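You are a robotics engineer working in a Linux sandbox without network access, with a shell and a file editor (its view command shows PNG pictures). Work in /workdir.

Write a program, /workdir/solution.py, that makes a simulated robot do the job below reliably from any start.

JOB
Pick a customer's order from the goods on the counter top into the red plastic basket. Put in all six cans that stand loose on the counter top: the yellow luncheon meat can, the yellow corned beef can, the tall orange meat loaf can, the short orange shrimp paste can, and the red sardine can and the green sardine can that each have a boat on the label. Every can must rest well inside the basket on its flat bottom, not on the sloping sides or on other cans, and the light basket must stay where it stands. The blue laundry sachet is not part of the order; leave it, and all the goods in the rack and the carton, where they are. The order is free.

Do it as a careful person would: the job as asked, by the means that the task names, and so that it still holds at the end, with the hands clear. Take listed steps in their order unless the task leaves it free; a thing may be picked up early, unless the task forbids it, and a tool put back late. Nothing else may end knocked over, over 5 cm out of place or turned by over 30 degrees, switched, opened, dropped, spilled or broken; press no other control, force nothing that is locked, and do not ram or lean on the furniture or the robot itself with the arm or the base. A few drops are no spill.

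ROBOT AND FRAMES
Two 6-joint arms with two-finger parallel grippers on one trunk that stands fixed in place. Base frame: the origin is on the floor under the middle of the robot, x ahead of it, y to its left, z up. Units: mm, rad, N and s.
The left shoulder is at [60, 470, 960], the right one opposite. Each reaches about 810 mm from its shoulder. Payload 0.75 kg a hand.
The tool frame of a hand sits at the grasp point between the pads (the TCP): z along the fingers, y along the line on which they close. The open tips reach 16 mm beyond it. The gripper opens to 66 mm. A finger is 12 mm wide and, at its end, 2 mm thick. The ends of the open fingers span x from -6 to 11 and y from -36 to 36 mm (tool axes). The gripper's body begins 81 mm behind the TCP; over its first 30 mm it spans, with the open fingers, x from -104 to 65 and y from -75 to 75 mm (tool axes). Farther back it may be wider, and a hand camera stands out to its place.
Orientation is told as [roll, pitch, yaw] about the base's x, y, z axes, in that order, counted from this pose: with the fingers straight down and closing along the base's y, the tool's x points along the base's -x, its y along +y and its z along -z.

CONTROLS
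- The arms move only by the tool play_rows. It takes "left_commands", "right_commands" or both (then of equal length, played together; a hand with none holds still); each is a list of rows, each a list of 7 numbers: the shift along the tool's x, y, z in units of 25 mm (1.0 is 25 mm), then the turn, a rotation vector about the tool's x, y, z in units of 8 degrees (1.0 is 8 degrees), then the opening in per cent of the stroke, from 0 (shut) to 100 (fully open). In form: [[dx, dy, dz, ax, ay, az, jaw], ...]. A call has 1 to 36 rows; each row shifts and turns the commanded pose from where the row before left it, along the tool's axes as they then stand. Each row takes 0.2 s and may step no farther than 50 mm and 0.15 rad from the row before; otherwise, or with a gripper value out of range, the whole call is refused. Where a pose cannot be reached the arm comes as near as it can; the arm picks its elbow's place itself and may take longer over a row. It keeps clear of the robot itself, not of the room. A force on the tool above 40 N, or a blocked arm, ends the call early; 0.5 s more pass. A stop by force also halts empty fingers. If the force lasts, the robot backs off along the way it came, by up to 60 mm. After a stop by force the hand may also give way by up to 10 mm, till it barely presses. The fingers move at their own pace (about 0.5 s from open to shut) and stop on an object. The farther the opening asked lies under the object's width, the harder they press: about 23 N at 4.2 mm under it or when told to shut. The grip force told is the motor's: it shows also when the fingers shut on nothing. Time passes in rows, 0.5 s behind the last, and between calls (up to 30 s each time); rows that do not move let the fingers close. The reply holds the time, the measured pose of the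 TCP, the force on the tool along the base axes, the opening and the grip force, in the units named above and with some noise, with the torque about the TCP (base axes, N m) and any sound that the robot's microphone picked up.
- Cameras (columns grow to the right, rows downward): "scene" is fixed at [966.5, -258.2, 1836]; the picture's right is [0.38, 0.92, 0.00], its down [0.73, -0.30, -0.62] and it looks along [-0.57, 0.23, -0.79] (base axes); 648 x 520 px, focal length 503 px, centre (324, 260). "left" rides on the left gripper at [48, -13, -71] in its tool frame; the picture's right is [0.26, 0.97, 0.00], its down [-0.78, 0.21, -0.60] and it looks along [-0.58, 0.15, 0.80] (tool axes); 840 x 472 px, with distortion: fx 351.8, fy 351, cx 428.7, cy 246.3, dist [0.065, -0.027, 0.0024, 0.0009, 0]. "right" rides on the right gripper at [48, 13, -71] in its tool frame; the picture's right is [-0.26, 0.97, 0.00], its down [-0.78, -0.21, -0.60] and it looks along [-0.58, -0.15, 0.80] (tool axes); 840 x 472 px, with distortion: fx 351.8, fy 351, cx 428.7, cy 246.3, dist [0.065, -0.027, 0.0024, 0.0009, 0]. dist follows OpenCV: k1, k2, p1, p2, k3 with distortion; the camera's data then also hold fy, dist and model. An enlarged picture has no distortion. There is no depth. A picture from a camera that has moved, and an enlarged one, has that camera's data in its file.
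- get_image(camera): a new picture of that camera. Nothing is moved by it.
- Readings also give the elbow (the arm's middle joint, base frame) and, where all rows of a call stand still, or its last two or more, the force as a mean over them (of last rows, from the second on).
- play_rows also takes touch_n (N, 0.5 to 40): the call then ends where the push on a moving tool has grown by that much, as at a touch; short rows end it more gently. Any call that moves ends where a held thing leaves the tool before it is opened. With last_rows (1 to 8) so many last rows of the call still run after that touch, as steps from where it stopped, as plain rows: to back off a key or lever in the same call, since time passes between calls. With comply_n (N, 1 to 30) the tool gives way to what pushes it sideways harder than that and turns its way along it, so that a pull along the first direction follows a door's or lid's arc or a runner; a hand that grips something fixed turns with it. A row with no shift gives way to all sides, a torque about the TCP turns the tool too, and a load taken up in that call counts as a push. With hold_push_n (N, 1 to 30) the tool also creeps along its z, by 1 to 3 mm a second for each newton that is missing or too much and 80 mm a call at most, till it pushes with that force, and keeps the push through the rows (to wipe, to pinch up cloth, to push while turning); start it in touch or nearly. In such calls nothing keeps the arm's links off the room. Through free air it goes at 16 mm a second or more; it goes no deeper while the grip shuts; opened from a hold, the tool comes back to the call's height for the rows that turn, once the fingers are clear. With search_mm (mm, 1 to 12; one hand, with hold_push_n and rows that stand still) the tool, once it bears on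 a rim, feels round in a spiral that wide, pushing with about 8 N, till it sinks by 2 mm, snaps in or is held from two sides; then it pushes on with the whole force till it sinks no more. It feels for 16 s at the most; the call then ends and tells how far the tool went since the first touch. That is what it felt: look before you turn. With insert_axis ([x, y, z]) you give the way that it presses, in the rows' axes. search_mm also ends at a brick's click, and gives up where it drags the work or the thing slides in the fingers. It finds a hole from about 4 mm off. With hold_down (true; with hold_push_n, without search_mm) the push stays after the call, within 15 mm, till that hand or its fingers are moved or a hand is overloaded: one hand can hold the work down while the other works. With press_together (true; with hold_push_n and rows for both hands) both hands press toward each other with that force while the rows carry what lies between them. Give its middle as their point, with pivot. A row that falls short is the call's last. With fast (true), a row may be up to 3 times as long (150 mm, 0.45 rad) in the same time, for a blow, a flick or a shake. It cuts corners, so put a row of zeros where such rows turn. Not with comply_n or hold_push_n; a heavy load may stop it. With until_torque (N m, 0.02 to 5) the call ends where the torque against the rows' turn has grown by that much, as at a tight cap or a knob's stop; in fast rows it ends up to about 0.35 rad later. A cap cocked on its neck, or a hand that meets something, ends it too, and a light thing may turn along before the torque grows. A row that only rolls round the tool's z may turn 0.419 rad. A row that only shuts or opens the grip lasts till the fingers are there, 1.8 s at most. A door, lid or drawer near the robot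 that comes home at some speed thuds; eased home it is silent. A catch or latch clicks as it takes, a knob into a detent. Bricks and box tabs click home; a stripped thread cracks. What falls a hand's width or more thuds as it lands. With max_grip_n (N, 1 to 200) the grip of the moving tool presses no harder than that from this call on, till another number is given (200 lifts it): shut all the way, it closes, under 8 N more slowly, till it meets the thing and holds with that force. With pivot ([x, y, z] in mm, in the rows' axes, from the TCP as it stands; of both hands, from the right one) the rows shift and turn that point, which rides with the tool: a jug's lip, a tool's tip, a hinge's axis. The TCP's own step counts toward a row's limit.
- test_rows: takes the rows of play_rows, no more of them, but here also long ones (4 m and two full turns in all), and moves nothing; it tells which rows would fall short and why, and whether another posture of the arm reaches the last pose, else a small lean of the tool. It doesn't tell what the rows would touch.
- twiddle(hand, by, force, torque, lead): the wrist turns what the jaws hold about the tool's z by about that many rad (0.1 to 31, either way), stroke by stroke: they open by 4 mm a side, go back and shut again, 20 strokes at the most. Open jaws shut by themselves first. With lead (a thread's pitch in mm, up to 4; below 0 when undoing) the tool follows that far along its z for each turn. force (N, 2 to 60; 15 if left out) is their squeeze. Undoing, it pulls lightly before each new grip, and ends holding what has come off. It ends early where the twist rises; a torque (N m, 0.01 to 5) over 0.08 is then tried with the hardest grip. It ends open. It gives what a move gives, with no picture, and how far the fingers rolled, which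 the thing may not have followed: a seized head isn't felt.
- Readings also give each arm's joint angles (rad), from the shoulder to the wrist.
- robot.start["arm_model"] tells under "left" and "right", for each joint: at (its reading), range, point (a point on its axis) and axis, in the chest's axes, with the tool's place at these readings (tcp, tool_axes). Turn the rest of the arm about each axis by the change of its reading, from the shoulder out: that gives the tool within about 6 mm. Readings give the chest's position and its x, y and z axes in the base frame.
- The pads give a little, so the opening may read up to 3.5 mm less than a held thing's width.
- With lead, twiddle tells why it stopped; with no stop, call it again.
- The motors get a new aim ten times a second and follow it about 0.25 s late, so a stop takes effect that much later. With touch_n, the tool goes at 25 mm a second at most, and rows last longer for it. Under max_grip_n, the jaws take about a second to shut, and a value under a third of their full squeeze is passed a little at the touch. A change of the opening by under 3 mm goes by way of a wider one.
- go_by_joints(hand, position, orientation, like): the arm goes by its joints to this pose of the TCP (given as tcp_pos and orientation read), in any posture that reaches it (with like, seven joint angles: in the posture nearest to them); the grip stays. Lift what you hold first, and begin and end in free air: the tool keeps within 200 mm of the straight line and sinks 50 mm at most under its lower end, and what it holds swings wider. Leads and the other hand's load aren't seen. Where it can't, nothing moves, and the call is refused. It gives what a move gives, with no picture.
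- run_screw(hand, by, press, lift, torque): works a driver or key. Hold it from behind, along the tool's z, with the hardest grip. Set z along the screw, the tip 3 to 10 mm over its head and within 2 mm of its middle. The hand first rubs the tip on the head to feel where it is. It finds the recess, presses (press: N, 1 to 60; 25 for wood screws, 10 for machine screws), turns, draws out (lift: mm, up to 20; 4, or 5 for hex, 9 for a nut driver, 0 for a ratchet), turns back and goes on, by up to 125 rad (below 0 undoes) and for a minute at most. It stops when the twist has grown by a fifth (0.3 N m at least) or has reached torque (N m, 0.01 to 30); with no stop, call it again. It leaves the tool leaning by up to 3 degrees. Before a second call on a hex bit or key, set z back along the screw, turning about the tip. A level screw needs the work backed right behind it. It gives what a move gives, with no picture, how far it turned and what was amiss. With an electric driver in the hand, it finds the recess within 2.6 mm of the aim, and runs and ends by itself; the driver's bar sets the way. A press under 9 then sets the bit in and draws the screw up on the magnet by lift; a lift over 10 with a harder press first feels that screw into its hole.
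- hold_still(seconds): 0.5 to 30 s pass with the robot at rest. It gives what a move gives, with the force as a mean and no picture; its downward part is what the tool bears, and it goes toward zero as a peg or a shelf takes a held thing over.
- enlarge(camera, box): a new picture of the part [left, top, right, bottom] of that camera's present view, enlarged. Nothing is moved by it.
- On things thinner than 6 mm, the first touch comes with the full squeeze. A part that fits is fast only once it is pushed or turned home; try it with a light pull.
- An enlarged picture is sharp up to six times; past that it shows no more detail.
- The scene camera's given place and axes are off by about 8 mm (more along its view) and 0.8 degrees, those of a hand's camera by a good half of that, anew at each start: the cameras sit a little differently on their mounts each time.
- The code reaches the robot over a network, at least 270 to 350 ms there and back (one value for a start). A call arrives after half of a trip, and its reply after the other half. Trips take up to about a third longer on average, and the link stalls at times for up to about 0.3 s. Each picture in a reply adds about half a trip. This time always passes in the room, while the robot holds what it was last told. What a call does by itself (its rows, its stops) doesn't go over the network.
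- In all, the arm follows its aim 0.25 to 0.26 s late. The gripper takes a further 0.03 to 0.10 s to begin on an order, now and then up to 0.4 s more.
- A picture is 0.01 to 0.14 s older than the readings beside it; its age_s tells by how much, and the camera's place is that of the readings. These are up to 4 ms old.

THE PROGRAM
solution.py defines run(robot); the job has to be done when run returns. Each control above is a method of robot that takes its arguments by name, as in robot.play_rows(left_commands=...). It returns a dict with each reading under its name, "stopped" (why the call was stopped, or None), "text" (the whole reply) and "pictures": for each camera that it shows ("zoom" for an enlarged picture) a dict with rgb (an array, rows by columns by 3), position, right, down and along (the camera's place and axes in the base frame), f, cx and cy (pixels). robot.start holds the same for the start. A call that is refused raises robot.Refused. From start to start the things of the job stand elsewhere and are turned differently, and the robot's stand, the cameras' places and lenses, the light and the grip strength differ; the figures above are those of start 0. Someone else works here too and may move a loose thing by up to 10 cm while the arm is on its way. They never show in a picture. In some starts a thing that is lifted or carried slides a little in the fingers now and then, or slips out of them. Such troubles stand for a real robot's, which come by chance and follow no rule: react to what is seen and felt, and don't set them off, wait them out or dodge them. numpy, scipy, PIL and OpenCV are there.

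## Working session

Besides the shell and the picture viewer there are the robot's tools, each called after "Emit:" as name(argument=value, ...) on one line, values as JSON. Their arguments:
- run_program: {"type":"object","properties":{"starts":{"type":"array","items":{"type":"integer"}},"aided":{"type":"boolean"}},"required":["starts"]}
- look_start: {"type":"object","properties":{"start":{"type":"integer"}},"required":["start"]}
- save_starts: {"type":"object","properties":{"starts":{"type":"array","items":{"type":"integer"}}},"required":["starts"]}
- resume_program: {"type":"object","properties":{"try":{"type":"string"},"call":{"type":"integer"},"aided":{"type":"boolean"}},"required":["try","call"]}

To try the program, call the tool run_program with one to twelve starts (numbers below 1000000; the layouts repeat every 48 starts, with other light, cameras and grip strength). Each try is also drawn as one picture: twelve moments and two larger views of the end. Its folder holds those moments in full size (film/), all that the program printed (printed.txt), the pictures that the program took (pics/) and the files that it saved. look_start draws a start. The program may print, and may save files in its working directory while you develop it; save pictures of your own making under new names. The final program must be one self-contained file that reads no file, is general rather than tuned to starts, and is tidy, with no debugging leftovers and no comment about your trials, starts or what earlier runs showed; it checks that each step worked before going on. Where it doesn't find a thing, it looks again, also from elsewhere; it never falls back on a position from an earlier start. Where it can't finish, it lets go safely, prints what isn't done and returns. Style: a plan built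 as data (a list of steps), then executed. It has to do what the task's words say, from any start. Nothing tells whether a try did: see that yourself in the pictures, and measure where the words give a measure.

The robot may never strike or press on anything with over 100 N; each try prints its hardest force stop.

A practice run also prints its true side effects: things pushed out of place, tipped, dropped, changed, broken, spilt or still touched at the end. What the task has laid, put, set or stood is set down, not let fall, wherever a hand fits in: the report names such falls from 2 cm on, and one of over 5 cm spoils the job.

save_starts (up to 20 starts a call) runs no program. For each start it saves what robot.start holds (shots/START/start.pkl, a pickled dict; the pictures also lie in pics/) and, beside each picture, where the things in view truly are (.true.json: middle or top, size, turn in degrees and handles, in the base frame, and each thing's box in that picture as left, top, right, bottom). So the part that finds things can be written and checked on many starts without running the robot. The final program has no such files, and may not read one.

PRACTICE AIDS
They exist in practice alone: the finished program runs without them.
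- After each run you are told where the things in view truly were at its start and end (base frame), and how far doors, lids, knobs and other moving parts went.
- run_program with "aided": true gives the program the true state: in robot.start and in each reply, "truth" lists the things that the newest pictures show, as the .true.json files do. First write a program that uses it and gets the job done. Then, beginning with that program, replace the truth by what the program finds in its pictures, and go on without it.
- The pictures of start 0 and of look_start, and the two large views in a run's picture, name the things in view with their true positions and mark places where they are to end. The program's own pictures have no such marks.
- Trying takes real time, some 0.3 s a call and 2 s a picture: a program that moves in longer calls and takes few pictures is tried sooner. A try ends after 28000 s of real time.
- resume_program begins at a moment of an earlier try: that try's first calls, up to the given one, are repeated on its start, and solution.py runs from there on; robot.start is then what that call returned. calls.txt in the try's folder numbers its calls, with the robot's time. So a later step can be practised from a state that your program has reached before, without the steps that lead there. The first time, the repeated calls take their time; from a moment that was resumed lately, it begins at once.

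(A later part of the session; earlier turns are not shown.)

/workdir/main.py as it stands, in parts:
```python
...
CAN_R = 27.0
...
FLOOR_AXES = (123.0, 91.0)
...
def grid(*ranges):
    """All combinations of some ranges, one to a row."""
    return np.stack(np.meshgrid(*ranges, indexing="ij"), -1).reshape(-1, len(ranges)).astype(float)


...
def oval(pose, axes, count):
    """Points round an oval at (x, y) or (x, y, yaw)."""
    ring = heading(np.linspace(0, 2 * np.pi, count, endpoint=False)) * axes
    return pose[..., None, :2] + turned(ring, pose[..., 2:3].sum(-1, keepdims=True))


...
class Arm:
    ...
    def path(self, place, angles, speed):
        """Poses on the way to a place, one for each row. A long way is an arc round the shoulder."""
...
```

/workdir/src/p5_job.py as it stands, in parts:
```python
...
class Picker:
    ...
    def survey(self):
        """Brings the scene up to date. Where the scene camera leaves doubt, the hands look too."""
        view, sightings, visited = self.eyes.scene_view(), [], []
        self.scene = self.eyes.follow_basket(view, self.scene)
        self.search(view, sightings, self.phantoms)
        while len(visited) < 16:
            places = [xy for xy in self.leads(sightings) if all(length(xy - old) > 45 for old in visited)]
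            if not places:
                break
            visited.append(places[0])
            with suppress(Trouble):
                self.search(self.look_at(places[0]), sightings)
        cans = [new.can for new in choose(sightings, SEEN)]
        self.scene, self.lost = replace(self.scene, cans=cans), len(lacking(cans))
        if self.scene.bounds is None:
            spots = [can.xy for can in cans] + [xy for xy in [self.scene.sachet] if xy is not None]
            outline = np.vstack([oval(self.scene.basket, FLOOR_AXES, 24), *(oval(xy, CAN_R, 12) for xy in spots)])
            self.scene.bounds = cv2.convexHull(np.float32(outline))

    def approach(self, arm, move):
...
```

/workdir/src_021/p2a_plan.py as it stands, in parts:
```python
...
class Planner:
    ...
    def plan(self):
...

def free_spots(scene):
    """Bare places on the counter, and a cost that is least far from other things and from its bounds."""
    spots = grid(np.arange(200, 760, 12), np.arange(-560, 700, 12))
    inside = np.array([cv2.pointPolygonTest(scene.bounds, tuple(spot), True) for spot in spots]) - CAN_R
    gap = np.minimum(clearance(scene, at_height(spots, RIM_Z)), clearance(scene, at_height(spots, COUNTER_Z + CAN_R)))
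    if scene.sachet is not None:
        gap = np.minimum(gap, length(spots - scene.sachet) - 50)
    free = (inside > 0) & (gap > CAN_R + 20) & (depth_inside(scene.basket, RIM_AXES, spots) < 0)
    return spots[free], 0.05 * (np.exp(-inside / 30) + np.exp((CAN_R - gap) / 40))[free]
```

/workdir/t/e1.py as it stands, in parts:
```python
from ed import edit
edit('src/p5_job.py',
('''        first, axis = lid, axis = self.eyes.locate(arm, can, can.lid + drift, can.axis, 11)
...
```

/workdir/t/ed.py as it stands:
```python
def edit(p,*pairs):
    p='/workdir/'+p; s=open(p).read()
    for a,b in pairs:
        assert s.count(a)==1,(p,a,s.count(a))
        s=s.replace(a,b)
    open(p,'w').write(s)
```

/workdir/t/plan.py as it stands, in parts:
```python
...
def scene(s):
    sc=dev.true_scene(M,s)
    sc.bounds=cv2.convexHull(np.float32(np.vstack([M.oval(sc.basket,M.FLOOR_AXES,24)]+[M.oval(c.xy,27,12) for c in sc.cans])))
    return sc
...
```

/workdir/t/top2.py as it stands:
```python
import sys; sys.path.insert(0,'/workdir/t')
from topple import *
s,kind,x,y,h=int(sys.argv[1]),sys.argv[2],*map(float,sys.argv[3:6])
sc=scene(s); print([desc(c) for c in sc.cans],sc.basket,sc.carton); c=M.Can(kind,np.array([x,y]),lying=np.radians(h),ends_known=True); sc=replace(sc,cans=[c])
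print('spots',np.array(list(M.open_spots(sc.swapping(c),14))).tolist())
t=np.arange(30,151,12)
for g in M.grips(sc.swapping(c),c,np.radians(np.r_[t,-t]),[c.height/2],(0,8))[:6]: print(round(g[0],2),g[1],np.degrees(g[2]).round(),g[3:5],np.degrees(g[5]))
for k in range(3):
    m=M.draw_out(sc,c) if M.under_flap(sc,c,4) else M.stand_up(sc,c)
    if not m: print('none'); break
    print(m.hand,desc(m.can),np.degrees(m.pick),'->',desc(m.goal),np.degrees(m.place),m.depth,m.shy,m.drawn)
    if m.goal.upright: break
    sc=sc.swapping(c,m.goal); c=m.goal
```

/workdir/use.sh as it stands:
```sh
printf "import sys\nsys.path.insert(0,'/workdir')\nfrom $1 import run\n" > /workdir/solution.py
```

```bash
cd /workdir && cat > t/e2.py <<'EOF'
from ed import edit
edit('src/p5_job.py',
('''            spots = [can.xy for can in cans] + [xy for xy in [self.scene.sachet] if xy is not None]
            outline = np.vstack([oval(self.scene.basket, FLOOR_AXES, 24), *(oval(xy, CAN_R, 12) for xy in spots)])
            self.scene.bounds = cv2.convexHull(np.float32(outline))
''','''            self.scene.bounds = known_counter(self.scene)
'''))
edit('src/p2a_plan.py',
('''def free_spots(scene):
''','''def known_counter(scene):
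    """The outline of what is surely counter: all between the things on it, and on to the line of the foremost."""
    spots = [can.xy for can in scene.cans] + [xy for xy in [scene.sachet] if xy is not None]
    points = np.vstack([oval(scene.basket, FLOOR_AXES, 24), *(oval(xy, CAN_R, 12) for xy in spots)])
    front = grid([points[:, 0].min() + 10], [points[:, 1].min(), points[:, 1].max()])
    return cv2.convexHull(np.float32(np.vstack([points, front])))


def free_spots(scene):
'''))
edit('t/plan.py',("cv2.convexHull(np.float32(np.vstack([M.oval(sc.basket,M.FLOOR_AXES,24)]+[M.oval(c.xy,27,12) for c in sc.cans])))","M.known_counter(sc)"))
EOF
cd t && python e2.py && cd .. && sh build.sh && python t/top2.py 22 orange 543 -125 1 | tail -3; python t/top2.py 27 yellow 567 257 -55 | tail -3;  python t/top2.py 16 red 606 211 -32 | tail -3
python - <<'EOF'
import sys; sys.path.insert(0,'/workdir/t')
from plan import *
for s in range(36):
    sc=scene(s); b=sc.bounds[:,0]
    print(s,sc.carton,'front %.0f'%b[:,0].min(),'y %.0f %.0f'%(b[:,1].min(),b[:,1].max()), '' if sc.carton is None else 'rel front %.0f y %.0f %.0f'%(b[:,0].min()-sc.carton[0],b[:,1].min()-sc.carton[1],b[:,1].max()-sc.carton[1]))
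EOF
```

```text
0.18 right 114.0 (np.float64(43.75), np.float64(0.0)) [-3.  23.7  9.8]
right orange[543, -125] lying 1! [ 2.1 48.  -1.5] -> orange[392, -128] lying 120! [120.  48.   0.] 43.75 0.0 False
left orange[392, -128] lying 120! [-60.  46.  -0.] -> orange[428, 376] [ 60. -44.   0.] 30.0 0.0 False
0.19 left 126.0 (np.float64(43.75), np.float64(8.0)) [-58.6  35.8   6.2]
left yellow[567, 257] lying -55! [-57.2  23.9   5.5] -> yellow[428, 208] lying 60! [60. 24.  0.] 43.75 0.0 False
left yellow[428, 208] lying 60! [ 60. -37.   0.] -> yellow[476, 160] [-20.  53.   0.] 30.0 0.0 False
left red[606, 211] lying -32! [-33.2  30.    2.3] -> red[571, 230] lying -32! [-33.2  30.    2.3] 54.0 0.0 True
left red[571, 230] lying -32! [-32.9  24.    2.2] -> red[416, 232] lying -120! [-120.   24.    0.] 43.75 0.0 False
left red[416, 232] lying -120! [-120.  -37.    0.] -> red[464, 184] [-20.  53.   0.] 44.0 0.0 False
0 [805. 400.] front 384 y -335 448 rel front -421 y -735 48
1 [755. 450.] front 333 y -129 632 rel front -422 y -579 182
2 [755. 350.] front 326 y -420 400 rel front -429 y -770 50
3 [706. 350.] front 328 y -395 396 rel front -378 y -745 46
4 [805. 400.] front 377 y -368 317 rel front -428 y -768 -83
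5 [755. 400.] front 381 y -351 437 rel front -374 y -751 37
6 [705. 400.] front 313 y -223 616 rel front -392 y -623 216
7 [655. 400.] front 252 y -362 452 rel front -403 y -762 52
8 [755. 400.] front 350 y -395 417 rel front -405 y -795 17
9 [755. 400.] front 363 y -460 359 rel front -392 y -860 -41
10 None front 337 y -270 437 
11 [755. 400.] front 354 y -210 621 rel front -401 y -610 221
12 [705. 250.] front 287 y -358 413 rel front -418 y -608 163
13 [705. 350.] front 295 y -373 324 rel front -410 y -723 -26
14 [705. 350.] front 295 y -247 531 rel front -410 y -597 181
15 [656. 400.] front 271 y -366 375 rel front -385 y -766 -25
16 [755. 400.] front 358 y -452 286 rel front -397 y -852 -114
17 [755. 450.] front 344 y -414 305 rel front -411 y -864 -145
18 [705. 350.] front 285 y -341 400 rel front -420 y -691 50
19 None front 385 y -374 542 
20 [805. 550.] front 389 y -311 386 rel front -416 y -861 -164
21 [705. 350.] front 284 y -470 402 rel front -421 y -820 52
22 None front 341 y -171 451 
23 [706. 350.] front 296 y -500 323 rel front -410 y -850 -27
24 [705. 450.] front 289 y -337 449 rel front -416 y -787 -1
25 None front 344 y -292 677 
26 None front 353 y -226 607 
27 [755. 400.] front 336 y -471 300 rel front -419 y -871 -100
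28 None front 327 y -339 487 
29 [655. 500.] front 246 y -351 334 rel front -409 y -851 -166
30 [755. 400.] front 324 y -303 604 rel front -431 y -703 204
31 None front 350 y -234 408 
32 None front 348 y -433 445 
33 None front 345 y -331 529 
34 [705. 400.] front 322 y -456 453 rel front -383 y -856 53
35 [655. 400.] front 224 y -327 361 rel front -431 y -727 -39
```

```bash
cd /workdir && sh use.sh aid
```

```text
(no output)
```

Emit:
run_program(starts=[15,16,17,18,19,21,22,23], aided=true)

```text
start 15: the program ran to its end; ended at 574 s after 273 calls; force stops 1, the hardest at 40 N; side effects: none; picture: runs/022_start15/film.png
truly, at the start (base frame, mm): shrimp paste can middle [465.0, -233.0, 947.0], turned -80.0 degrees; plastic basket middle [415.0, -16.0, 963.0], turned -163.0 degrees; luncheon meat can middle [298.0, 189.0, 964.0], turned 32.0 degrees; boat-label sardine can middle [313.0, -217.0, 964.0], turned -91.0 degrees; boat-label sardine can middle [646.0, 200.0, 964.0], turned -13.0 degrees; corned beef can middle [343.0, 348.0, 964.0], turned 44.0 degrees; meat loaf can middle [346.0, -339.0, 964.0], turned 4.0 degrees; red basket handle middle [396.0, 45.0, 1010.0], turned to -0.0 degrees (shut 0.0, open 180.0); sardine carton front flap middle [544.0, 400.0, 983.0], turned to 248.0 degrees (shut 0.0, open 252.0); card drawer middle [398.0, 432.0, 848.0], slid to 0.0 (shut 0.0, open 280.0); cloth drawer middle [398.0, -141.0, 848.0], slid to 0.0 (shut 0.0, open 280.0); fish-label sardine can middle [598.0, 487.0, 968.0], turned -92.0 degrees; sardine carton left flap middle [655.0, 570.0, 1017.0], turned to 186.0 degrees (shut 0.0, open 194.0); fish-label sardine can middle [655.0, 487.0, 968.0], turned -163.0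 degrees; fish-label sardine can middle [655.0, 429.0, 968.0], turned 19.0 degrees; fish-label sardine can middle [655.0, 371.0, 968.0], turned 2.0 degrees
truly, at the end (base frame, mm): shrimp paste can middle [438.0, 37.0, 950.0], turned -41.0 degrees; plastic basket middle [415.0, -15.0, 963.0], turned -163.0 degrees; luncheon meat can middle [375.0, 14.0, 967.0], turned 22.0 degrees; boat-label sardine can middle [497.0, 8.0, 967.0], turned -101.0 degrees; boat-label sardine can middle [333.0, -33.0, 967.0], turned -83.0 degrees; corned beef can middle [389.0, -66.0, 967.0], turned -6.0 degrees; meat loaf can middle [458.0, -40.0, 967.0], turned -17.0 degrees; red basket handle middle [396.0, 46.0, 1010.0], turned to -0.0 degrees (shut 0.0, open 180.0); cloth drawer middle [398.0, -141.0, 848.0], slid to 0.0 (shut 0.0, open 280.0); card drawer middle [398.0, 432.0, 848.0], slid to 0.0 (shut 0.0, open 280.0)
truly, parts that move: red basket handle turns from 0 (shut) to 180 (open) degrees: -0 at the start, -0 to -0 on the way, -0 at the end; sardine carton front flap turns from 0 (shut) to 252 (open) degrees: 248 at the start, 248 to 248 on the way, 248 at the end; card drawer slides from 0 (shut) to 280 (open) mm: 0 at the start, 0 to 0 on the way, 0 at the end; cloth drawer slides from 0 (shut) to 280 (open) mm: 0 at the start, 0 to 0 on the way, 0 at the end; sardine carton left flap turns from 0 (shut) to 194 (open) degrees: 186 at the start, 186 to 186 on the way, 186 at the end; sardine carton right flap turns from 0 (shut) to 194 (open) degrees: 186 at the start, 184.2 to 186 on the way, 184.2 at the end

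start 16: the program ran to its end; ended at 495 s after 242 calls; force stops 5, the hardest at 40 N; side effects: none; picture: runs/022_start16/film.png
truly, at the start (base frame, mm): shrimp paste can middle [578.0, -425.0, 947.0], turned -94.0 degrees; plastic basket middle [454.0, -83.0, 963.0], turned 68.0 degrees; luncheon meat can middle [390.0, 153.0, 964.0], turned 136.0 degrees; boat-label sardine can middle [409.0, -294.0, 964.0], turned 4.0 degrees; boat-label sardine can middle [528.0, 259.0, 964.0], turned 85.0 degrees; corned beef can middle [505.0, 134.0, 964.0], turned 38.0 degrees; meat loaf can middle [487.0, -410.0, 964.0], turned 77.0 degrees; red basket handle middle [514.0, -107.0, 1010.0], turned to -0.0 degrees (shut 0.0, open 180.0); card drawer middle [498.0, 432.0, 848.0], slid to 0.0 (shut 0.0, open 280.0); sardine carton front flap middle [643.0, 400.0, 983.0], turned to 248.0 degrees (shut 0.0, open 252.0); cloth drawer middle [498.0, -141.0, 848.0], slid to 0.0 (shut 0.0, open 280.0)
truly, at the end (base frame, mm): shrimp paste can middle [499.0, -9.0, 950.0], turned -124.0 degrees; plastic basket middle [455.0, -83.0, 963.0], turned 68.0 degrees; luncheon meat can middle [479.0, -149.0, 967.0], turned 54.0 degrees; boat-label sardine can middle [407.0, -83.0, 967.0], turned 75.0 degrees; boat-label sardine can middle [433.0, -23.0, 967.0], turned 66.0 degrees; corned beef can middle [508.0, -71.0, 967.0], turned 12.0 degrees; meat loaf can middle [416.0, -155.0, 967.0], turned 117.0 degrees
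truly, parts that move: red basket handle turns from 0 (shut) to 180 (open) degrees: -0 at the start, -0 to -0 on the way, -0 at the end; card drawer slides from 0 (shut) to 280 (open) mm: 0 at the start, 0 to 0 on the way, 0 at the end; sardine carton front flap turns from 0 (shut) to 252 (open) degrees: 248 at the start, 248 to 248 on the way, 248 at the end; cloth drawer slides from 0 (shut) to 280 (open) mm: 0 at the start, 0 to 0 on the way, 0 at the end; sardine carton right flap turns from 0 (shut) to 194 (open) degrees: 186 at the start, 186 to 186 on the way, 186 at the end

start 17: the program ran to its end; ended at 1257 s after 475 calls; force stops 0; side effects: none; picture: runs/022_start17/film.png
truly, at the start (base frame, mm): shrimp paste can middle [613.0, -242.0, 947.0], turned 164.0 degrees; plastic basket middle [435.0, 22.0, 963.0], turned 96.0 degrees; luncheon meat can middle [411.0, 221.0, 964.0], turned 108.0 degrees; boat-label sardine can middle [374.0, -362.0, 964.0], turned -87.0 degrees; boat-label sardine can middle [635.0, 189.0, 964.0], turned 3.0 degrees; corned beef can middle [582.0, 278.0, 964.0], turned -69.0 degrees; meat loaf can middle [556.0, -387.0, 964.0], turned -46.0 degrees; card drawer middle [498.0, 482.0, 848.0], slid to 0.0 (shut 0.0, open 280.0); sardine carton front flap middle [643.0, 450.0, 983.0], turned to 248.0 degrees (shut 0.0, open 252.0)
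truly, at the end (base frame, mm): shrimp paste can middle [613.0, -242.0, 947.0], turned 164.0 degrees; plastic basket middle [452.0, 24.0, 963.0], turned 93.0 degrees; luncheon meat can middle [411.0, 221.0, 964.0], turned 108.0 degrees; boat-label sardine can middle [374.0, -362.0, 964.0], turned -87.0 degrees; boat-label sardine can middle [474.0, -40.0, 967.0], turned -47.0 degrees; corned beef can middle [478.0, 90.0, 967.0], turned -63.0 degrees; meat loaf can middle [516.0, 40.0, 967.0], turned -29.0 degrees
truly, parts that move: card drawer slides from 0 (shut) to 280 (open) mm: 0 at the start, 0 to 0 on the way, 0 at the end; sardine carton front flap turns from 0 (shut) to 252 (open) degrees: 248 at the start, 248 to 248 on the way, 248 at the end; red basket handle turns from 0 (shut) to 180 (open) degrees: -0 at the start, -0 to -0 on the way, -0 at the end; cloth drawer slides from 0 (shut) to 280 (open) mm: 0 at the start, 0 to 0 on the way, 0 at the end; sardine carton right flap turns from 0 (shut) to 194 (open) degrees: 186 at the start, 186 to 186 on the way, 186 at the end; sardine carton left flap turns from 0 (shut) to 194 (open) degrees: 186 at the start, 186 to 186 on the way, 186 at the end; sardine carton back flap turns from 0 (shut) to 196 (open) degrees: 192 at the start, 192 to 192 on the way, 192 at the end
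Trouble: the basket has been moved.
Trouble: the basket has been moved.
Trouble: the basket has been moved.
Trouble: the basket has been moved.
Trouble: the basket has been moved.
Trouble: the basket has been moved.
Trouble: the basket has been moved.
Trouble: the basket has been moved.
Trouble: the basket has been moved.
Trouble: the basket has been moved.
Trouble: the basket has been moved.
Trouble: the basket has been moved.
Trouble: the basket has been moved.
Trouble: the basket has been moved.
Trouble: the basket has been moved.
Trouble: the basket has been moved.
Trouble: the basket has been moved.
Trouble: the basket has been moved.
Trouble: the basket has been moved.
Trouble: the basket has been moved.
Trouble: the basket has been moved.
Not done: the orange can was not found.
Not done: the yellow can could not be stood in the basket.
Not done: the green can could not be stood in the basket.

start 18: the program ran to its end; ended at 426 s after 221 calls; force stops 4, the hardest at 40 N; side effects: none; picture: runs/022_start18/film.png
truly, at the start (base frame, mm): shrimp paste can middle [439.0, -225.0, 947.0], turned -4.0 degrees; plastic basket middle [450.0, -20.0, 963.0], turned -84.0 degrees; luncheon meat can middle [312.0, 266.0, 964.0], turned 6.0 degrees; boat-label sardine can middle [318.0, -314.0, 964.0], turned 107.0 degrees; boat-label sardine can middle [332.0, 181.0, 964.0], turned -30.0 degrees; corned beef can middle [372.0, 373.0, 964.0], turned -151.0 degrees; meat loaf can middle [450.0, -312.0, 964.0], turned 112.0 degrees; card drawer middle [448.0, 382.0, 848.0], slid to 0.0 (shut 0.0, open 280.0); sardine carton front flap middle [593.0, 350.0, 983.0], turned to 248.0 degrees (shut 0.0, open 252.0); fish-label sardine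 can middle [648.0, 437.0, 968.0], turned -92.0 degrees; price card middle [630.0, -400.0, 920.0], turned -82.0 degrees; sardine carton left flap middle [705.0, 521.0, 1017.0], turned to 186.0 degrees (shut 0.0, open 194.0); cloth drawer middle [448.0, -191.0, 848.0], slid to 0.0 (shut 0.0, open 280.0); fish-label sardine can middle [705.0, 437.0, 968.0], turned -163.0 degrees
truly, at the end (base frame, mm): shrimp paste can middle [502.0, -17.0, 950.0], turned 15.0 degrees; plastic basket middle [450.0, -20.0, 963.0], turned -84.0 degrees; luncheon meat can middle [474.0, 44.0, 967.0], turned 24.0 degrees; boat-label sardine can middle [438.0, -24.0, 967.0], turned 97.0 degrees; boat-label sardine can middle [407.0, 43.0, 967.0], turned -11.0 degrees; corned beef can middle [490.0, -77.0, 967.0], turned 179.0 degrees; meat loaf can middle [421.0, -86.0, 967.0], turned 132.0 degrees; red basket handle middle [386.0, -27.0, 1010.0], turned to -0.0 degrees (shut 0.0, open 180.0)
truly, parts that move: card drawer slides from 0 (shut) to 280 (open) mm: 0 at the start, 0 to 0 on the way, 0 at the end; sardine carton front flap turns from 0 (shut) to 252 (open) degrees: 248 at the start, 248 to 248 on the way, 248 at the end; sardine carton left flap turns from 0 (shut) to 194 (open) degrees: 186 at the start, 186 to 186 on the way, 186 at the end; cloth drawer slides from 0 (shut) to 280 (open) mm: 0 at the start, 0 to 0 on the way, 0 at the end; red basket handle turns from 0 (shut) to 180 (open) degrees: -0 at the start, -0 to -0 on the way, -0 at the end; sardine carton right flap turns from 0 (shut) to 194 (open) degrees: 186 at the start, 186 to 186 on the way, 186 at the end

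start 19: the program ran to its end; ended at 1189 s after 500 calls; force stops 4, the hardest at 40 N; side effects: none; picture: runs/022_start19/film.png
truly, at the start (base frame, mm): shrimp paste can middle [587.0, -253.0, 947.0], turned -134.0 degrees; plastic basket middle [511.0, 56.0, 963.0], turned 35.0 degrees; luncheon meat can middle [428.0, 290.0, 964.0], turned 70.0 degrees; boat-label sardine can middle [412.0, -185.0, 964.0], turned 6.0 degrees; boat-label sardine can middle [603.0, 367.0, 964.0], turned -146.0 degrees; corned beef can middle [488.0, 515.0, 964.0], turned 127.0 degrees; meat loaf can middle [417.0, -347.0, 964.0], turned 49.0 degrees; red basket handle middle [547.0, 3.0, 1010.0], turned to -0.0 degrees (shut 0.0, open 180.0)
truly, at the end (base frame, mm): shrimp paste can middle [563.0, 16.0, 950.0], turned 144.0 degrees; plastic basket middle [525.0, 43.0, 963.0], turned 31.0 degrees; luncheon meat can middle [602.0, 76.0, 967.0], turned 92.0 degrees; boat-label sardine can middle [493.0, -23.0, 967.0], turned -14.0 degrees; boat-label sardine can middle [530.0, 106.0, 967.0], turned 145.0 degrees; corned beef can middle [449.0, 34.0, 967.0], turned 97.0 degrees; meat loaf can middle [506.0, 48.0, 967.0], turned 87.0 degrees
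truly, parts that move: red basket handle turns from 0 (shut) to 180 (open) degrees: -0 at the start, -0 to -0 on the way, -0 at the end; sardine carton front flap turns from 0 (shut) to 252 (open) degrees: 248 at the start, 248 to 248 on the way, 248 at the end; card drawer slides from 0 (shut) to 280 (open) mm: 0 at the start, 0 to 0 on the way, 0 at the end; sardine carton right flap turns from 0 (shut) to 194 (open) degrees: 186 at the start, 186 to 186 on the way, 186 at the end; cloth drawer slides from 0 (shut) to 280 (open) mm: 0 at the start, 0 to 0 on the way, 0 at the end; sardine carton left flap turns from 0 (shut) to 194 (open) degrees: 186 at the start, 186 to 186 on the way, 186 at the end
Trouble: the short can landed on something.
Trouble: the right hand does not see the short can.
Trouble: the can slipped out of the fingers.
Trouble: the fingers could not be set round the short can.

start 21: the program ran to its end; ended at 486 s after 234 calls; force stops 0; side effects: none; picture: runs/022_start21/film.png
truly, at the start (base frame, mm): shrimp paste can middle [572.0, -248.0, 947.0], turned -31.0 degrees; plastic basket middle [407.0, 37.0, 963.0], turned 175.0 degrees; luncheon meat can middle [418.0, 307.0, 964.0], turned 86.0 degrees; boat-label sardine can middle [348.0, -259.0, 964.0], turned 133.0 degrees; boat-label sardine can middle [497.0, 375.0, 964.0], turned 80.0 degrees; corned beef can middle [324.0, 334.0, 964.0], turned -120.0 degrees; meat loaf can middle [448.0, -443.0, 964.0], turned 104.0 degrees; card drawer middle [448.0, 382.0, 848.0], slid to 0.0 (shut 0.0, open 280.0); sardine carton front flap middle [593.0, 350.0, 983.0], turned to 248.0 degrees (shut 0.0, open 252.0); fish-label sardine can middle [648.0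, 437.0, 968.0], turned -92.0 degrees; price card middle [630.0, -400.0, 920.0], turned -82.0 degrees; red basket handle middle [413.0, 101.0, 1010.0], turned to -0.0 degrees (shut 0.0, open 180.0); sardine carton left flap middle [705.0, 521.0, 1017.0], turned to 186.0 degrees (shut 0.0, open 194.0); fish-label sardine can middle [705.0, 437.0, 968.0], turned -163.0 degrees; coin middle [600.0, 710.0, 921.0], turned -90.0 degrees
truly, at the end (base frame, mm): shrimp paste can middle [394.0, 87.0, 950.0], turned 39.0 degrees; plastic basket middle [407.0, 37.0, 963.0], turned 175.0 degrees; luncheon meat can middle [329.0, 57.0, 967.0], turned 76.0 degrees; boat-label sardine can middle [457.0, 75.0, 967.0], turned 135.0 degrees; boat-label sardine can middle [357.0, -1.0, 967.0], turned 25.0 degrees; corned beef can middle [482.0, 16.0, 967.0], turned -148.0 degrees; meat loaf can middle [415.0, 12.0, 967.0], turned 126.0 degrees; red basket handle middle [413.0, 101.0, 1010.0], turned to -0.0 degrees (shut 0.0, open 180.0)
truly, parts that move: card drawer slides from 0 (shut) to 280 (open) mm: 0 at the start, 0 to 0 on the way, 0 at the end; sardine carton front flap turns from 0 (shut) to 252 (open) degrees: 248 at the start, 248 to 248 on the way, 248 at the end; red basket handle turns from 0 (shut) to 180 (open) degrees: -0 at the start, -0 to -0 on the way, -0 at the end; sardine carton left flap turns from 0 (shut) to 194 (open) degrees: 186 at the start, 186 to 186 on the way, 186 at the end; sardine carton right flap turns from 0 (shut) to 194 (open) degrees: 186 at the start, 186 to 186 on the way, 186 at the end; cloth drawer slides from 0 (shut) to 280 (open) mm: 0 at the start, 0 to 0 on the way, 0 at the end
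Trouble: the can slipped out of the fingers.

start 22: the program ran to its end; ended at 861 s after 388 calls; force stops 2, the hardest at 40 N; side effects: none; picture: runs/022_start22/film.png
truly, at the start (base frame, mm): shrimp paste can middle [620.0, -144.0, 947.0], turned 86.0 degrees; plastic basket middle [481.0, 147.0, 963.0], turned 88.0 degrees; luncheon meat can middle [394.0, 339.0, 964.0], turned -78.0 degrees; boat-label sardine can middle [368.0, -51.0, 964.0], turned 97.0 degrees; boat-label sardine can middle [531.0, 391.0, 964.0], turned -56.0 degrees; corned beef can middle [428.0, 424.0, 964.0], turned 165.0 degrees; meat loaf can middle [513.0, -122.0, 964.0], turned -73.0 degrees; red basket handle middle [545.0, 145.0, 1010.0], turned to -0.0 degrees (shut 0.0, open 180.0)
truly, at the end (base frame, mm): shrimp paste can middle [525.0, 109.0, 950.0], turned 125.0 degrees; plastic basket middle [481.0, 147.0, 963.0], turned 88.0 degrees; luncheon meat can middle [519.0, 178.0, 967.0], turned -117.0 degrees; boat-label sardine can middle [480.0, 61.0, 967.0], turned 58.0 degrees; boat-label sardine can middle [444.0, 111.0, 967.0], turned -136.0 degrees; corned beef can middle [438.0, 175.0, 967.0], turned -175.0 degrees; meat loaf can middle [484.0, 226.0, 967.0], turned 36.0 degrees
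truly, parts that move: red basket handle turns from 0 (shut) to 180 (open) degrees: -0 at the start, -0 to -0 on the way, -0 at the end; sardine carton front flap turns from 0 (shut) to 252 (open) degrees: 248 at the start, 248 to 248 on the way, 248 at the end; card drawer slides from 0 (shut) to 280 (open) mm: 0 at the start, 0 to 0 on the way, 0 at the end; sardine carton right flap turns from 0 (shut) to 194 (open) degrees: 186 at the start, 186 to 186 on the way, 186 at the end; cloth drawer slides from 0 (shut) to 280 (open) mm: 0 at the start, 0 to 0 on the way, 0 at the end; sardine carton left flap turns from 0 (shut) to 194 (open) degrees: 186 at the start, 186 to 186 on the way, 186 at the end; sardine carton back flap turns from 0 (shut) to 196 (open) degrees: 192 at the start, 192 to 192 on the way, 192 at the end
Trouble: the left hand does not see the short can.

start 23: the program ran to its end; ended at 434 s after 214 calls; force stops 2, the hardest at 40 N; side effects: none; picture: runs/022_start23/film.png
truly, at the start (base frame, mm): shrimp paste can middle [531.0, -473.0, 947.0], turned 83.0 degrees; plastic basket middle [408.0, -107.0, 963.0], turned -111.0 degrees; luncheon meat can middle [368.0, 112.0, 964.0], turned 18.0 degrees; boat-label sardine can middle [368.0, -337.0, 964.0], turned 118.0 degrees; boat-label sardine can middle [515.0, 192.0, 964.0], turned 175.0 degrees; corned beef can middle [323.0, 296.0, 964.0], turned 154.0 degrees; meat loaf can middle [338.0, -455.0, 964.0], turned -170.0 degrees; red basket handle middle [348.0, -84.0, 1010.0], turned to -0.0 degrees (shut 0.0, open 180.0); sardine carton front flap middle [594.0, 350.0, 983.0], turned to 248.0 degrees (shut 0.0, open 252.0); cloth drawer middle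 [448.0, -191.0, 848.0], slid to 0.0 (shut 0.0, open 280.0); card drawer middle [448.0, 382.0, 848.0], slid to 0.0 (shut 0.0, open 280.0); fish-label sardine can middle [648.0, 437.0, 968.0], turned -92.0 degrees; price card middle [630.0, -400.0, 920.0], turned -82.0 degrees; laundry sachet middle [650.0, -183.0, 926.0], turned -90.0 degrees; sardine carton left flap middle [705.0, 520.0, 1017.0], turned to 186.0 degrees (shut 0.0, open 194.0)
truly, at the end (base frame, mm): shrimp paste can middle [458.0, -39.0, 950.0], turned 123.0 degrees; plastic basket middle [410.0, -105.0, 963.0], turned -111.0 degrees; luncheon meat can middle [428.0, -171.0, 967.0], turned -72.0 degrees; boat-label sardine can middle [360.0, -173.0, 967.0], turned 128.0 degrees; boat-label sardine can middle [393.0, -50.0, 967.0], turned 146.0 degrees; corned beef can middle [453.0, -109.0, 967.0], turned 134.0 degrees; meat loaf can middle [360.0, -112.0, 967.0], turned -81.0 degrees; red basket handle middle [350.0, -82.0, 1010.0], turned to -0.0 degrees (shut 0.0, open 180.0); cloth drawer middle [448.0, -191.0, 848.0], slid to 0.0 (shut 0.0, open 280.0)
truly, parts that move: red basket handle turns from 0 (shut) to 180 (open) degrees: -0 at the start, -0 to -0 on the way, -0 at the end; sardine carton front flap turns from 0 (shut) to 252 (open) degrees: 248 at the start, 248 to 248 on the way, 248 at the end; cloth drawer slides from 0 (shut) to 280 (open) mm: 0 at the start, 0 to 0 on the way, 0 at the end; card drawer slides from 0 (shut) to 280 (open) mm: 0 at the start, 0 to 0 on the way, 0 at the end; sardine carton left flap turns from 0 (shut) to 194 (open) degrees: 186 at the start, 186 to 186 on the way, 186 at the end; sardine carton right flap turns from 0 (shut) to 194 (open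) degrees: 186 at the start, 186 to 186 on the way, 186 at the end
```

```bash
cd /workdir; head -75 runs/022_start17/notes.txt | cut -c1-250
```

```text
  look_at 11 [431.9  25. ] left
  look_at 15 [431.9  25. ] right
FIX 20 basket [431.   22.7] 97 (array([435.,  22.]), 96.0) carton [756.3 453.7] [755. 450.] sachet [675.3 -62.7] shift [-0.8 -2.3  8.2] drift {'left': array([-1.1, -0. ,  0. ]), 'right': array([1.1, 0. , 0. ])} twist [array([-3.5, -0.1,  2.2]), array
  look_at 25 [ 586.9 -211.8] None
  look_at 29 [431.   22.7] None
  look_at 33 [380.  50.] None
  look_at 37 [380. 300.] None
  look_at 41 [ 380. -200.] None
  look_at 45 [380. 550.] None
  look_at 49 [ 380. -450.] None
  look_at 53 [600.  50.] None
  look_at 57 [600. 300.] None
  look_at 61 [600. 550.] None
  look_at 65 [ 600. -450.] None
SURVEY 69 t180 cpu52 short[574, -415] e178; red[630, 188] e5; yellow[578, 276] e5; yellow[406, 220] e5; green[373, -360] e2 | scores [0.81, 0.8, 0.77, 0.77, 0.77]
PLAN 69 cpu69 [('r', 'short', 'short[470, 56]P'), ('l', 'yellow', 'yellow[476, -16]P'), ('r', 'green', 'green[413, -46]P'), ('l', 'red', 'red[395, 23]P'), ('l', 'yellow', 'yellow[410, 95]P')]
MOVE 69 t180 right short[574, -415] [10. 41.  0.] -> short[470, 56]P [50. 41.  0.] depth 14.0 0.0  
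   loc 71 d11 clear 0.46 moved [-13.3  28.8  -0.2] lid-tcp [  98.4   28.  -130.8] err [-1.8  1.9 -0.4] ('seen-true', array([ -51.6, -144.3,   -0.2]))
   loc 76 d7 clear 0.50 moved [-2.  -4.9  6.6] lid-tcp [  7.8  -4.3 -21.2] err [-2.1 -0.8 -0.5] ('seen-true', array([ -52.5, -149.2,    4.4]))
   loc 78 d4 clear 0.46 moved [-0.9  0.1  4.6] lid-tcp [  7.2  -1.5 -27.3] err [-0.1  1.4  1.6] ('seen-true', array([ -53. , -148.9,    9. ]))
   loc 80 d4 clear 0.30 moved [13.1  5.2 -7.3] lid-tcp [15.3  2.7  8.6] err [-1.7  1.2 -0.4] ('seen-true', array([ -39.8, -143.6,    1.6]))
   shut 81 w 52.3 F [ 3.4 -0.4  6.5]
   load 83 clear 0.36 foot moved [ -0.9  -0.7 -14.7] axis [-0.5  1.  -0. ]  err [-2.1  0.4  2. ] w 52.3 ('true-read', array([  54.4,  149.8, -121.5]), 'tilt', 0)
   load 85 clear 0.37 foot moved [ -0.4  -1.2 -14.6] axis [-0.9  0.2 -0. ]  err [-1.  -2.1 -0.4] w 52.3 ('true-read', array([ 142.3, -289.6, -117.3]), 'tilt', 0)
   load 90 clear 0.40 foot moved [ -0.3   0.6 -15.7] axis [-0.5 -0.9 -0. ]  err [-2.5 -0.4  7.7] w 52.3 ('true-read', array([ 142.6, -293.3,  -27.1]), 'tilt', 0)
   open 91 place [473.4  53.2 926. ] err [-0.7  3.1 14. ] F [ 9.3 14.6 15. ]
  look_at 102 [ 586.8 -211.5] None
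SURVEY 106 t281 cpu97 red[630, 188] e5; yellow[578, 276] e5; yellow[406, 220] e5; green[373, -360] e2; short[485, 34]P e304 | scores [0.9, 0.88, 0.87, 0.87, 0.86]
PLAN 106 cpu105 [('l', 'yellow', 'yellow[443, 92]P'), ('l', 'red', 'red[467, -37]P'), ('l', 'yellow', 'yellow[386, 53]P'), ('r', 'green', 'green[401, -25]P')]
MOVE 106 t281 left yellow[578, 276] [-10.  20.   0.] -> yellow[443, 92]P [ 0. 20.  0.] depth 14.0 0.0  
   loc 108 d11 clear 0.60 moved [ 6.5  1.  -1.9] lid-tcp [ 91.2   5.5 -98.6] err [-1.3 -1.9 -0.8] ('seen-true', array([ 1.2, -0.9, -2.1]))
   loc 113 d7 clear 0.66 moved [-1.7  3.5  1.3] lid-tcp [  3.5   3.8 -26.1] err [ 0.1  1.2 -3.9] ('seen-true', array([-1. ,  2.3, -0.8]))
   loc 115 d4 clear 0.74 moved [-0.2 -0.5 -1.8] lid-tcp [  6.7   1.3 -33.5] err [-1.4 -0.2 -3. ] ('seen-true', array([-1.5,  2.2, -2.6]))
   loc 117 d4 clear 0.69 moved [0.4 0.9 3.2] lid-tcp [ 0.3  1.1 17.1] err [-1.1 -0.3 -2.8] ('seen-true', array([-0.4,  2.8,  0.6]))
   shut 118 w 53.0 F [ 2.1 -0.8  6.8]
   load 120 clear 0.74 foot moved [ 0.7 -0.7 -0.4] axis [-0.   0.9 -0. ]  err [ 0.7 -0.4 -0.5] w 53.0 ('true-read', array([ 1.1, -2.3, -0.8]), 'tilt', 1)
   load 122 clear 0.71 foot moved [ 0.8 -0.7 -0.7] axis [ 0.  1. -0.]  err [-0.1 -0.9  0. ] w 53.0 ('true-read', array([ 2.3, -1.5,  7.2]), 'tilt', 4)
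   load 129 clear 0.24 foot moved [1.5 4.8 8.1] axis [-1.2 -1.4 -0. ]  err [-1.5 -1.6  0.5] w 53.8 ('true-read', array([ 2.3, -3.9, 16.8]), 'tilt', 32)
   open 130 place [443.3  95.2 916.7] err [-0.9 -1.8  0.2] F [ 4.5 -6.6  6.8]
  look_at 140 [ 586.9 -211.8] None
SURVEY 144 t366 cpu128 red[629, 188] e6; yellow[406, 220] e5; green[373, -360] e2; yellow[471, 86]P e3; short[496, 31]P e297 | scores [0.91, 0.88, 0.87, 0.85, 0.63]
PLAN 144 cpu136 [('l', 'red', 'red[475, -38]P'), ('l', 'yellow', 'yellow[406, 61]P'), ('r', 'green', 'green[406, -17]P')]
MOVE 144 t366 left red[629, 188] [ 0. 41.  0.] -> red[475, -38]P [-50.  41.   0.] depth 14.0 0.0  
   loc 146 d11 clear 0.73 moved [ 8.2  0.8 -1.2] lid-tcp [109.    8.1 -99.4] err [-2.1 -3.2  0.7] ('seen-true', array([ 2.7, -0. , -1.4]))
   loc 151 d7 clear 0.63 moved [-1.9  8.1 -3.2] lid-tcp [ 10.1  10.7 -34.4] err [-1.9 -1.2 -2.4] ('seen-true', array([-0.4,  8.9, -4.6]))
   loc 153 d4 clear 0.64 moved [-0.2 -0.5  0.5] lid-tcp [  9.9  -1.3 -31.1] err [-1.4 -0.4 -0.6] ('seen-true', array([-1.3,  7.8, -4.2]))
   loc 155 d4 clear 0.65 moved [1.  1.1 1.1] lid-tcp [ 1.8  2.  16.8] err [-1.7 -1.1 -2.3] ('seen-true', array([ 0.2,  9. , -3.1]))
   shut 156 w 52.6 F [ 4.2 -3.3  6. ]
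   load 158 clear 0.75 foot moved [ 2.2  0.3 -0.6] axis [-0.2  0.2 -0. ]  err [ 0.8  0.5 -0.2] w 52.6 ('true-read', array([ 1.1, -5. ,  2.1]), 'tilt', 1)
   load 160 clear 0.66 foot moved [ 1.6 -1.5 -0.7] axis [ 0.1  0.2 -0. ]  err [ 1.6  1.8 -0.4] w 52.6 ('true-read', array([-1. , -5.8, -3.7]), 'tilt', 1)
   load 165 clear 0.67 foot moved [ 1.2 -1.2 -0.7] axis [ 0.1  0.1 -0. ]  err [-0.6  0.3 -1.2] w 52.6 ('true-read', array([-3.5, -6.9, -3.1]), 'tilt', 2)
   open 166 place [476.5 -34.7 926.2] err [-0.6 -3.3  8. ] F [  8.  -10.8  11.7]
  look_at 177 [ 586.8 -211.5] None
SURVEY 181 t449 cpu159 red[475, -42]P e2; yellow[471, 86]P e8; yellow[406, 220] e5; green[373, -360] e2; short[496, 31]P e297 | scores [0.97, 0.93, 0.87, 0.87, 0.63]
MOVE 181 t449 left yellow[406, 220] [-40.  20.   0.] -> yellow[406, 61]P [-20.  20.   0.] depth 14.0 0.0  
   loc 183 d11 clear 0.66 moved [ 4.  -2.7 -1.1] lid-tcp [ 92.2   1.2 -99.7] err [-2.6  0.6  1.1] ('seen-true', array([-1.7, -3.9, -1.3]))
!! 184 Trouble: the basket has been moved.
  look_at 191 [ 586.8 -211.5] None
SURVEY 195 t485 cpu175 red[475, -42]P e2; yellow[471, 86]P e8; yellow[406, 220] e5; green[373, -360] e2; short[496, 31]P e297 | scores [0.97, 0.93, 0.87, 0.87, 0.63]
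PLAN 195 cpu181 [('l', 'yellow', 'yellow[406, 61]P'), ('r', 'green', 'green[406, -17]P')]
MOVE 195 t485 left yellow[406, 220] [-100.   20.    0.] -> yellow[406, 61]P [-20.  20.   0.] depth 14.0 0.0  
   loc 197 d11 clear 0.66 moved [ 3.9 -2.5 -1.6] lid-tcp [  91.8    1.  -101.6] err [-2.2  0.8  2.5] ('seen-true', array([-1.7, -3.5, -1.8]))
!! 198 Trouble: the basket has been moved.
  look_at 205 [ 586.8 -211.5] None
SURVEY 209 t525 cpu195 red[475, -42]P e2; yellow[471, 86]P e8; yellow[406, 220] e5; green[373, -360] e2; short[496, 31]P e297 | scores [0.97, 0.93, 0.87, 0.87, 0.63]
PLAN 209 cpu201 [('l', 'yellow', 'yellow[406, 61]P'), ('r', 'green', 'green[406, -17]P')]
MOVE 209 t525 left yellow[406, 220] [10. 20.  0.] -> yellow[406, 61]P [-20.  20.   0.] depth 14.0 0.0  
   loc 211 d11 clear 0.65 moved [ 3.1 -1.8 -0.6] lid-tcp [  89.6    1.1 -100.1] err [-1.4  0.1  2. ] ('seen-true', array([-2.6, -2.9, -0.8]))
!! 212 Trouble: the basket has been moved.
  look_at 219 [ 587.3 -211.5] None
SURVEY 223 t563 cpu213 red[475, -42]P e2; yellow[471, 86]P e8; yellow[406, 220] e5; green[373, -360] e2; short[496, 31]P e297 | scores [0.97, 0.93, 0.87, 0.87, 0.63]
PLAN 223 cpu217 [('l', 'yellow', 'yellow[403, 67]P'), ('r', 'green', 'green[406, -17]P')]
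MOVE 223 t563 left yellow[406, 220] [60. 10.  0.] -> yellow[403, 67]P [-20.  10.   0.] depth 14.0 0.0  
   loc 225 d11 clear 0.65 moved [ 2.9 -3.5  0.3] lid-tcp [  90.1    0.3 -100.9] err [-1.4 -0.7  3.7] ('seen-true', array([-2.4, -4.6,  0.1]))
!! 226 Trouble: the basket has been moved.
```

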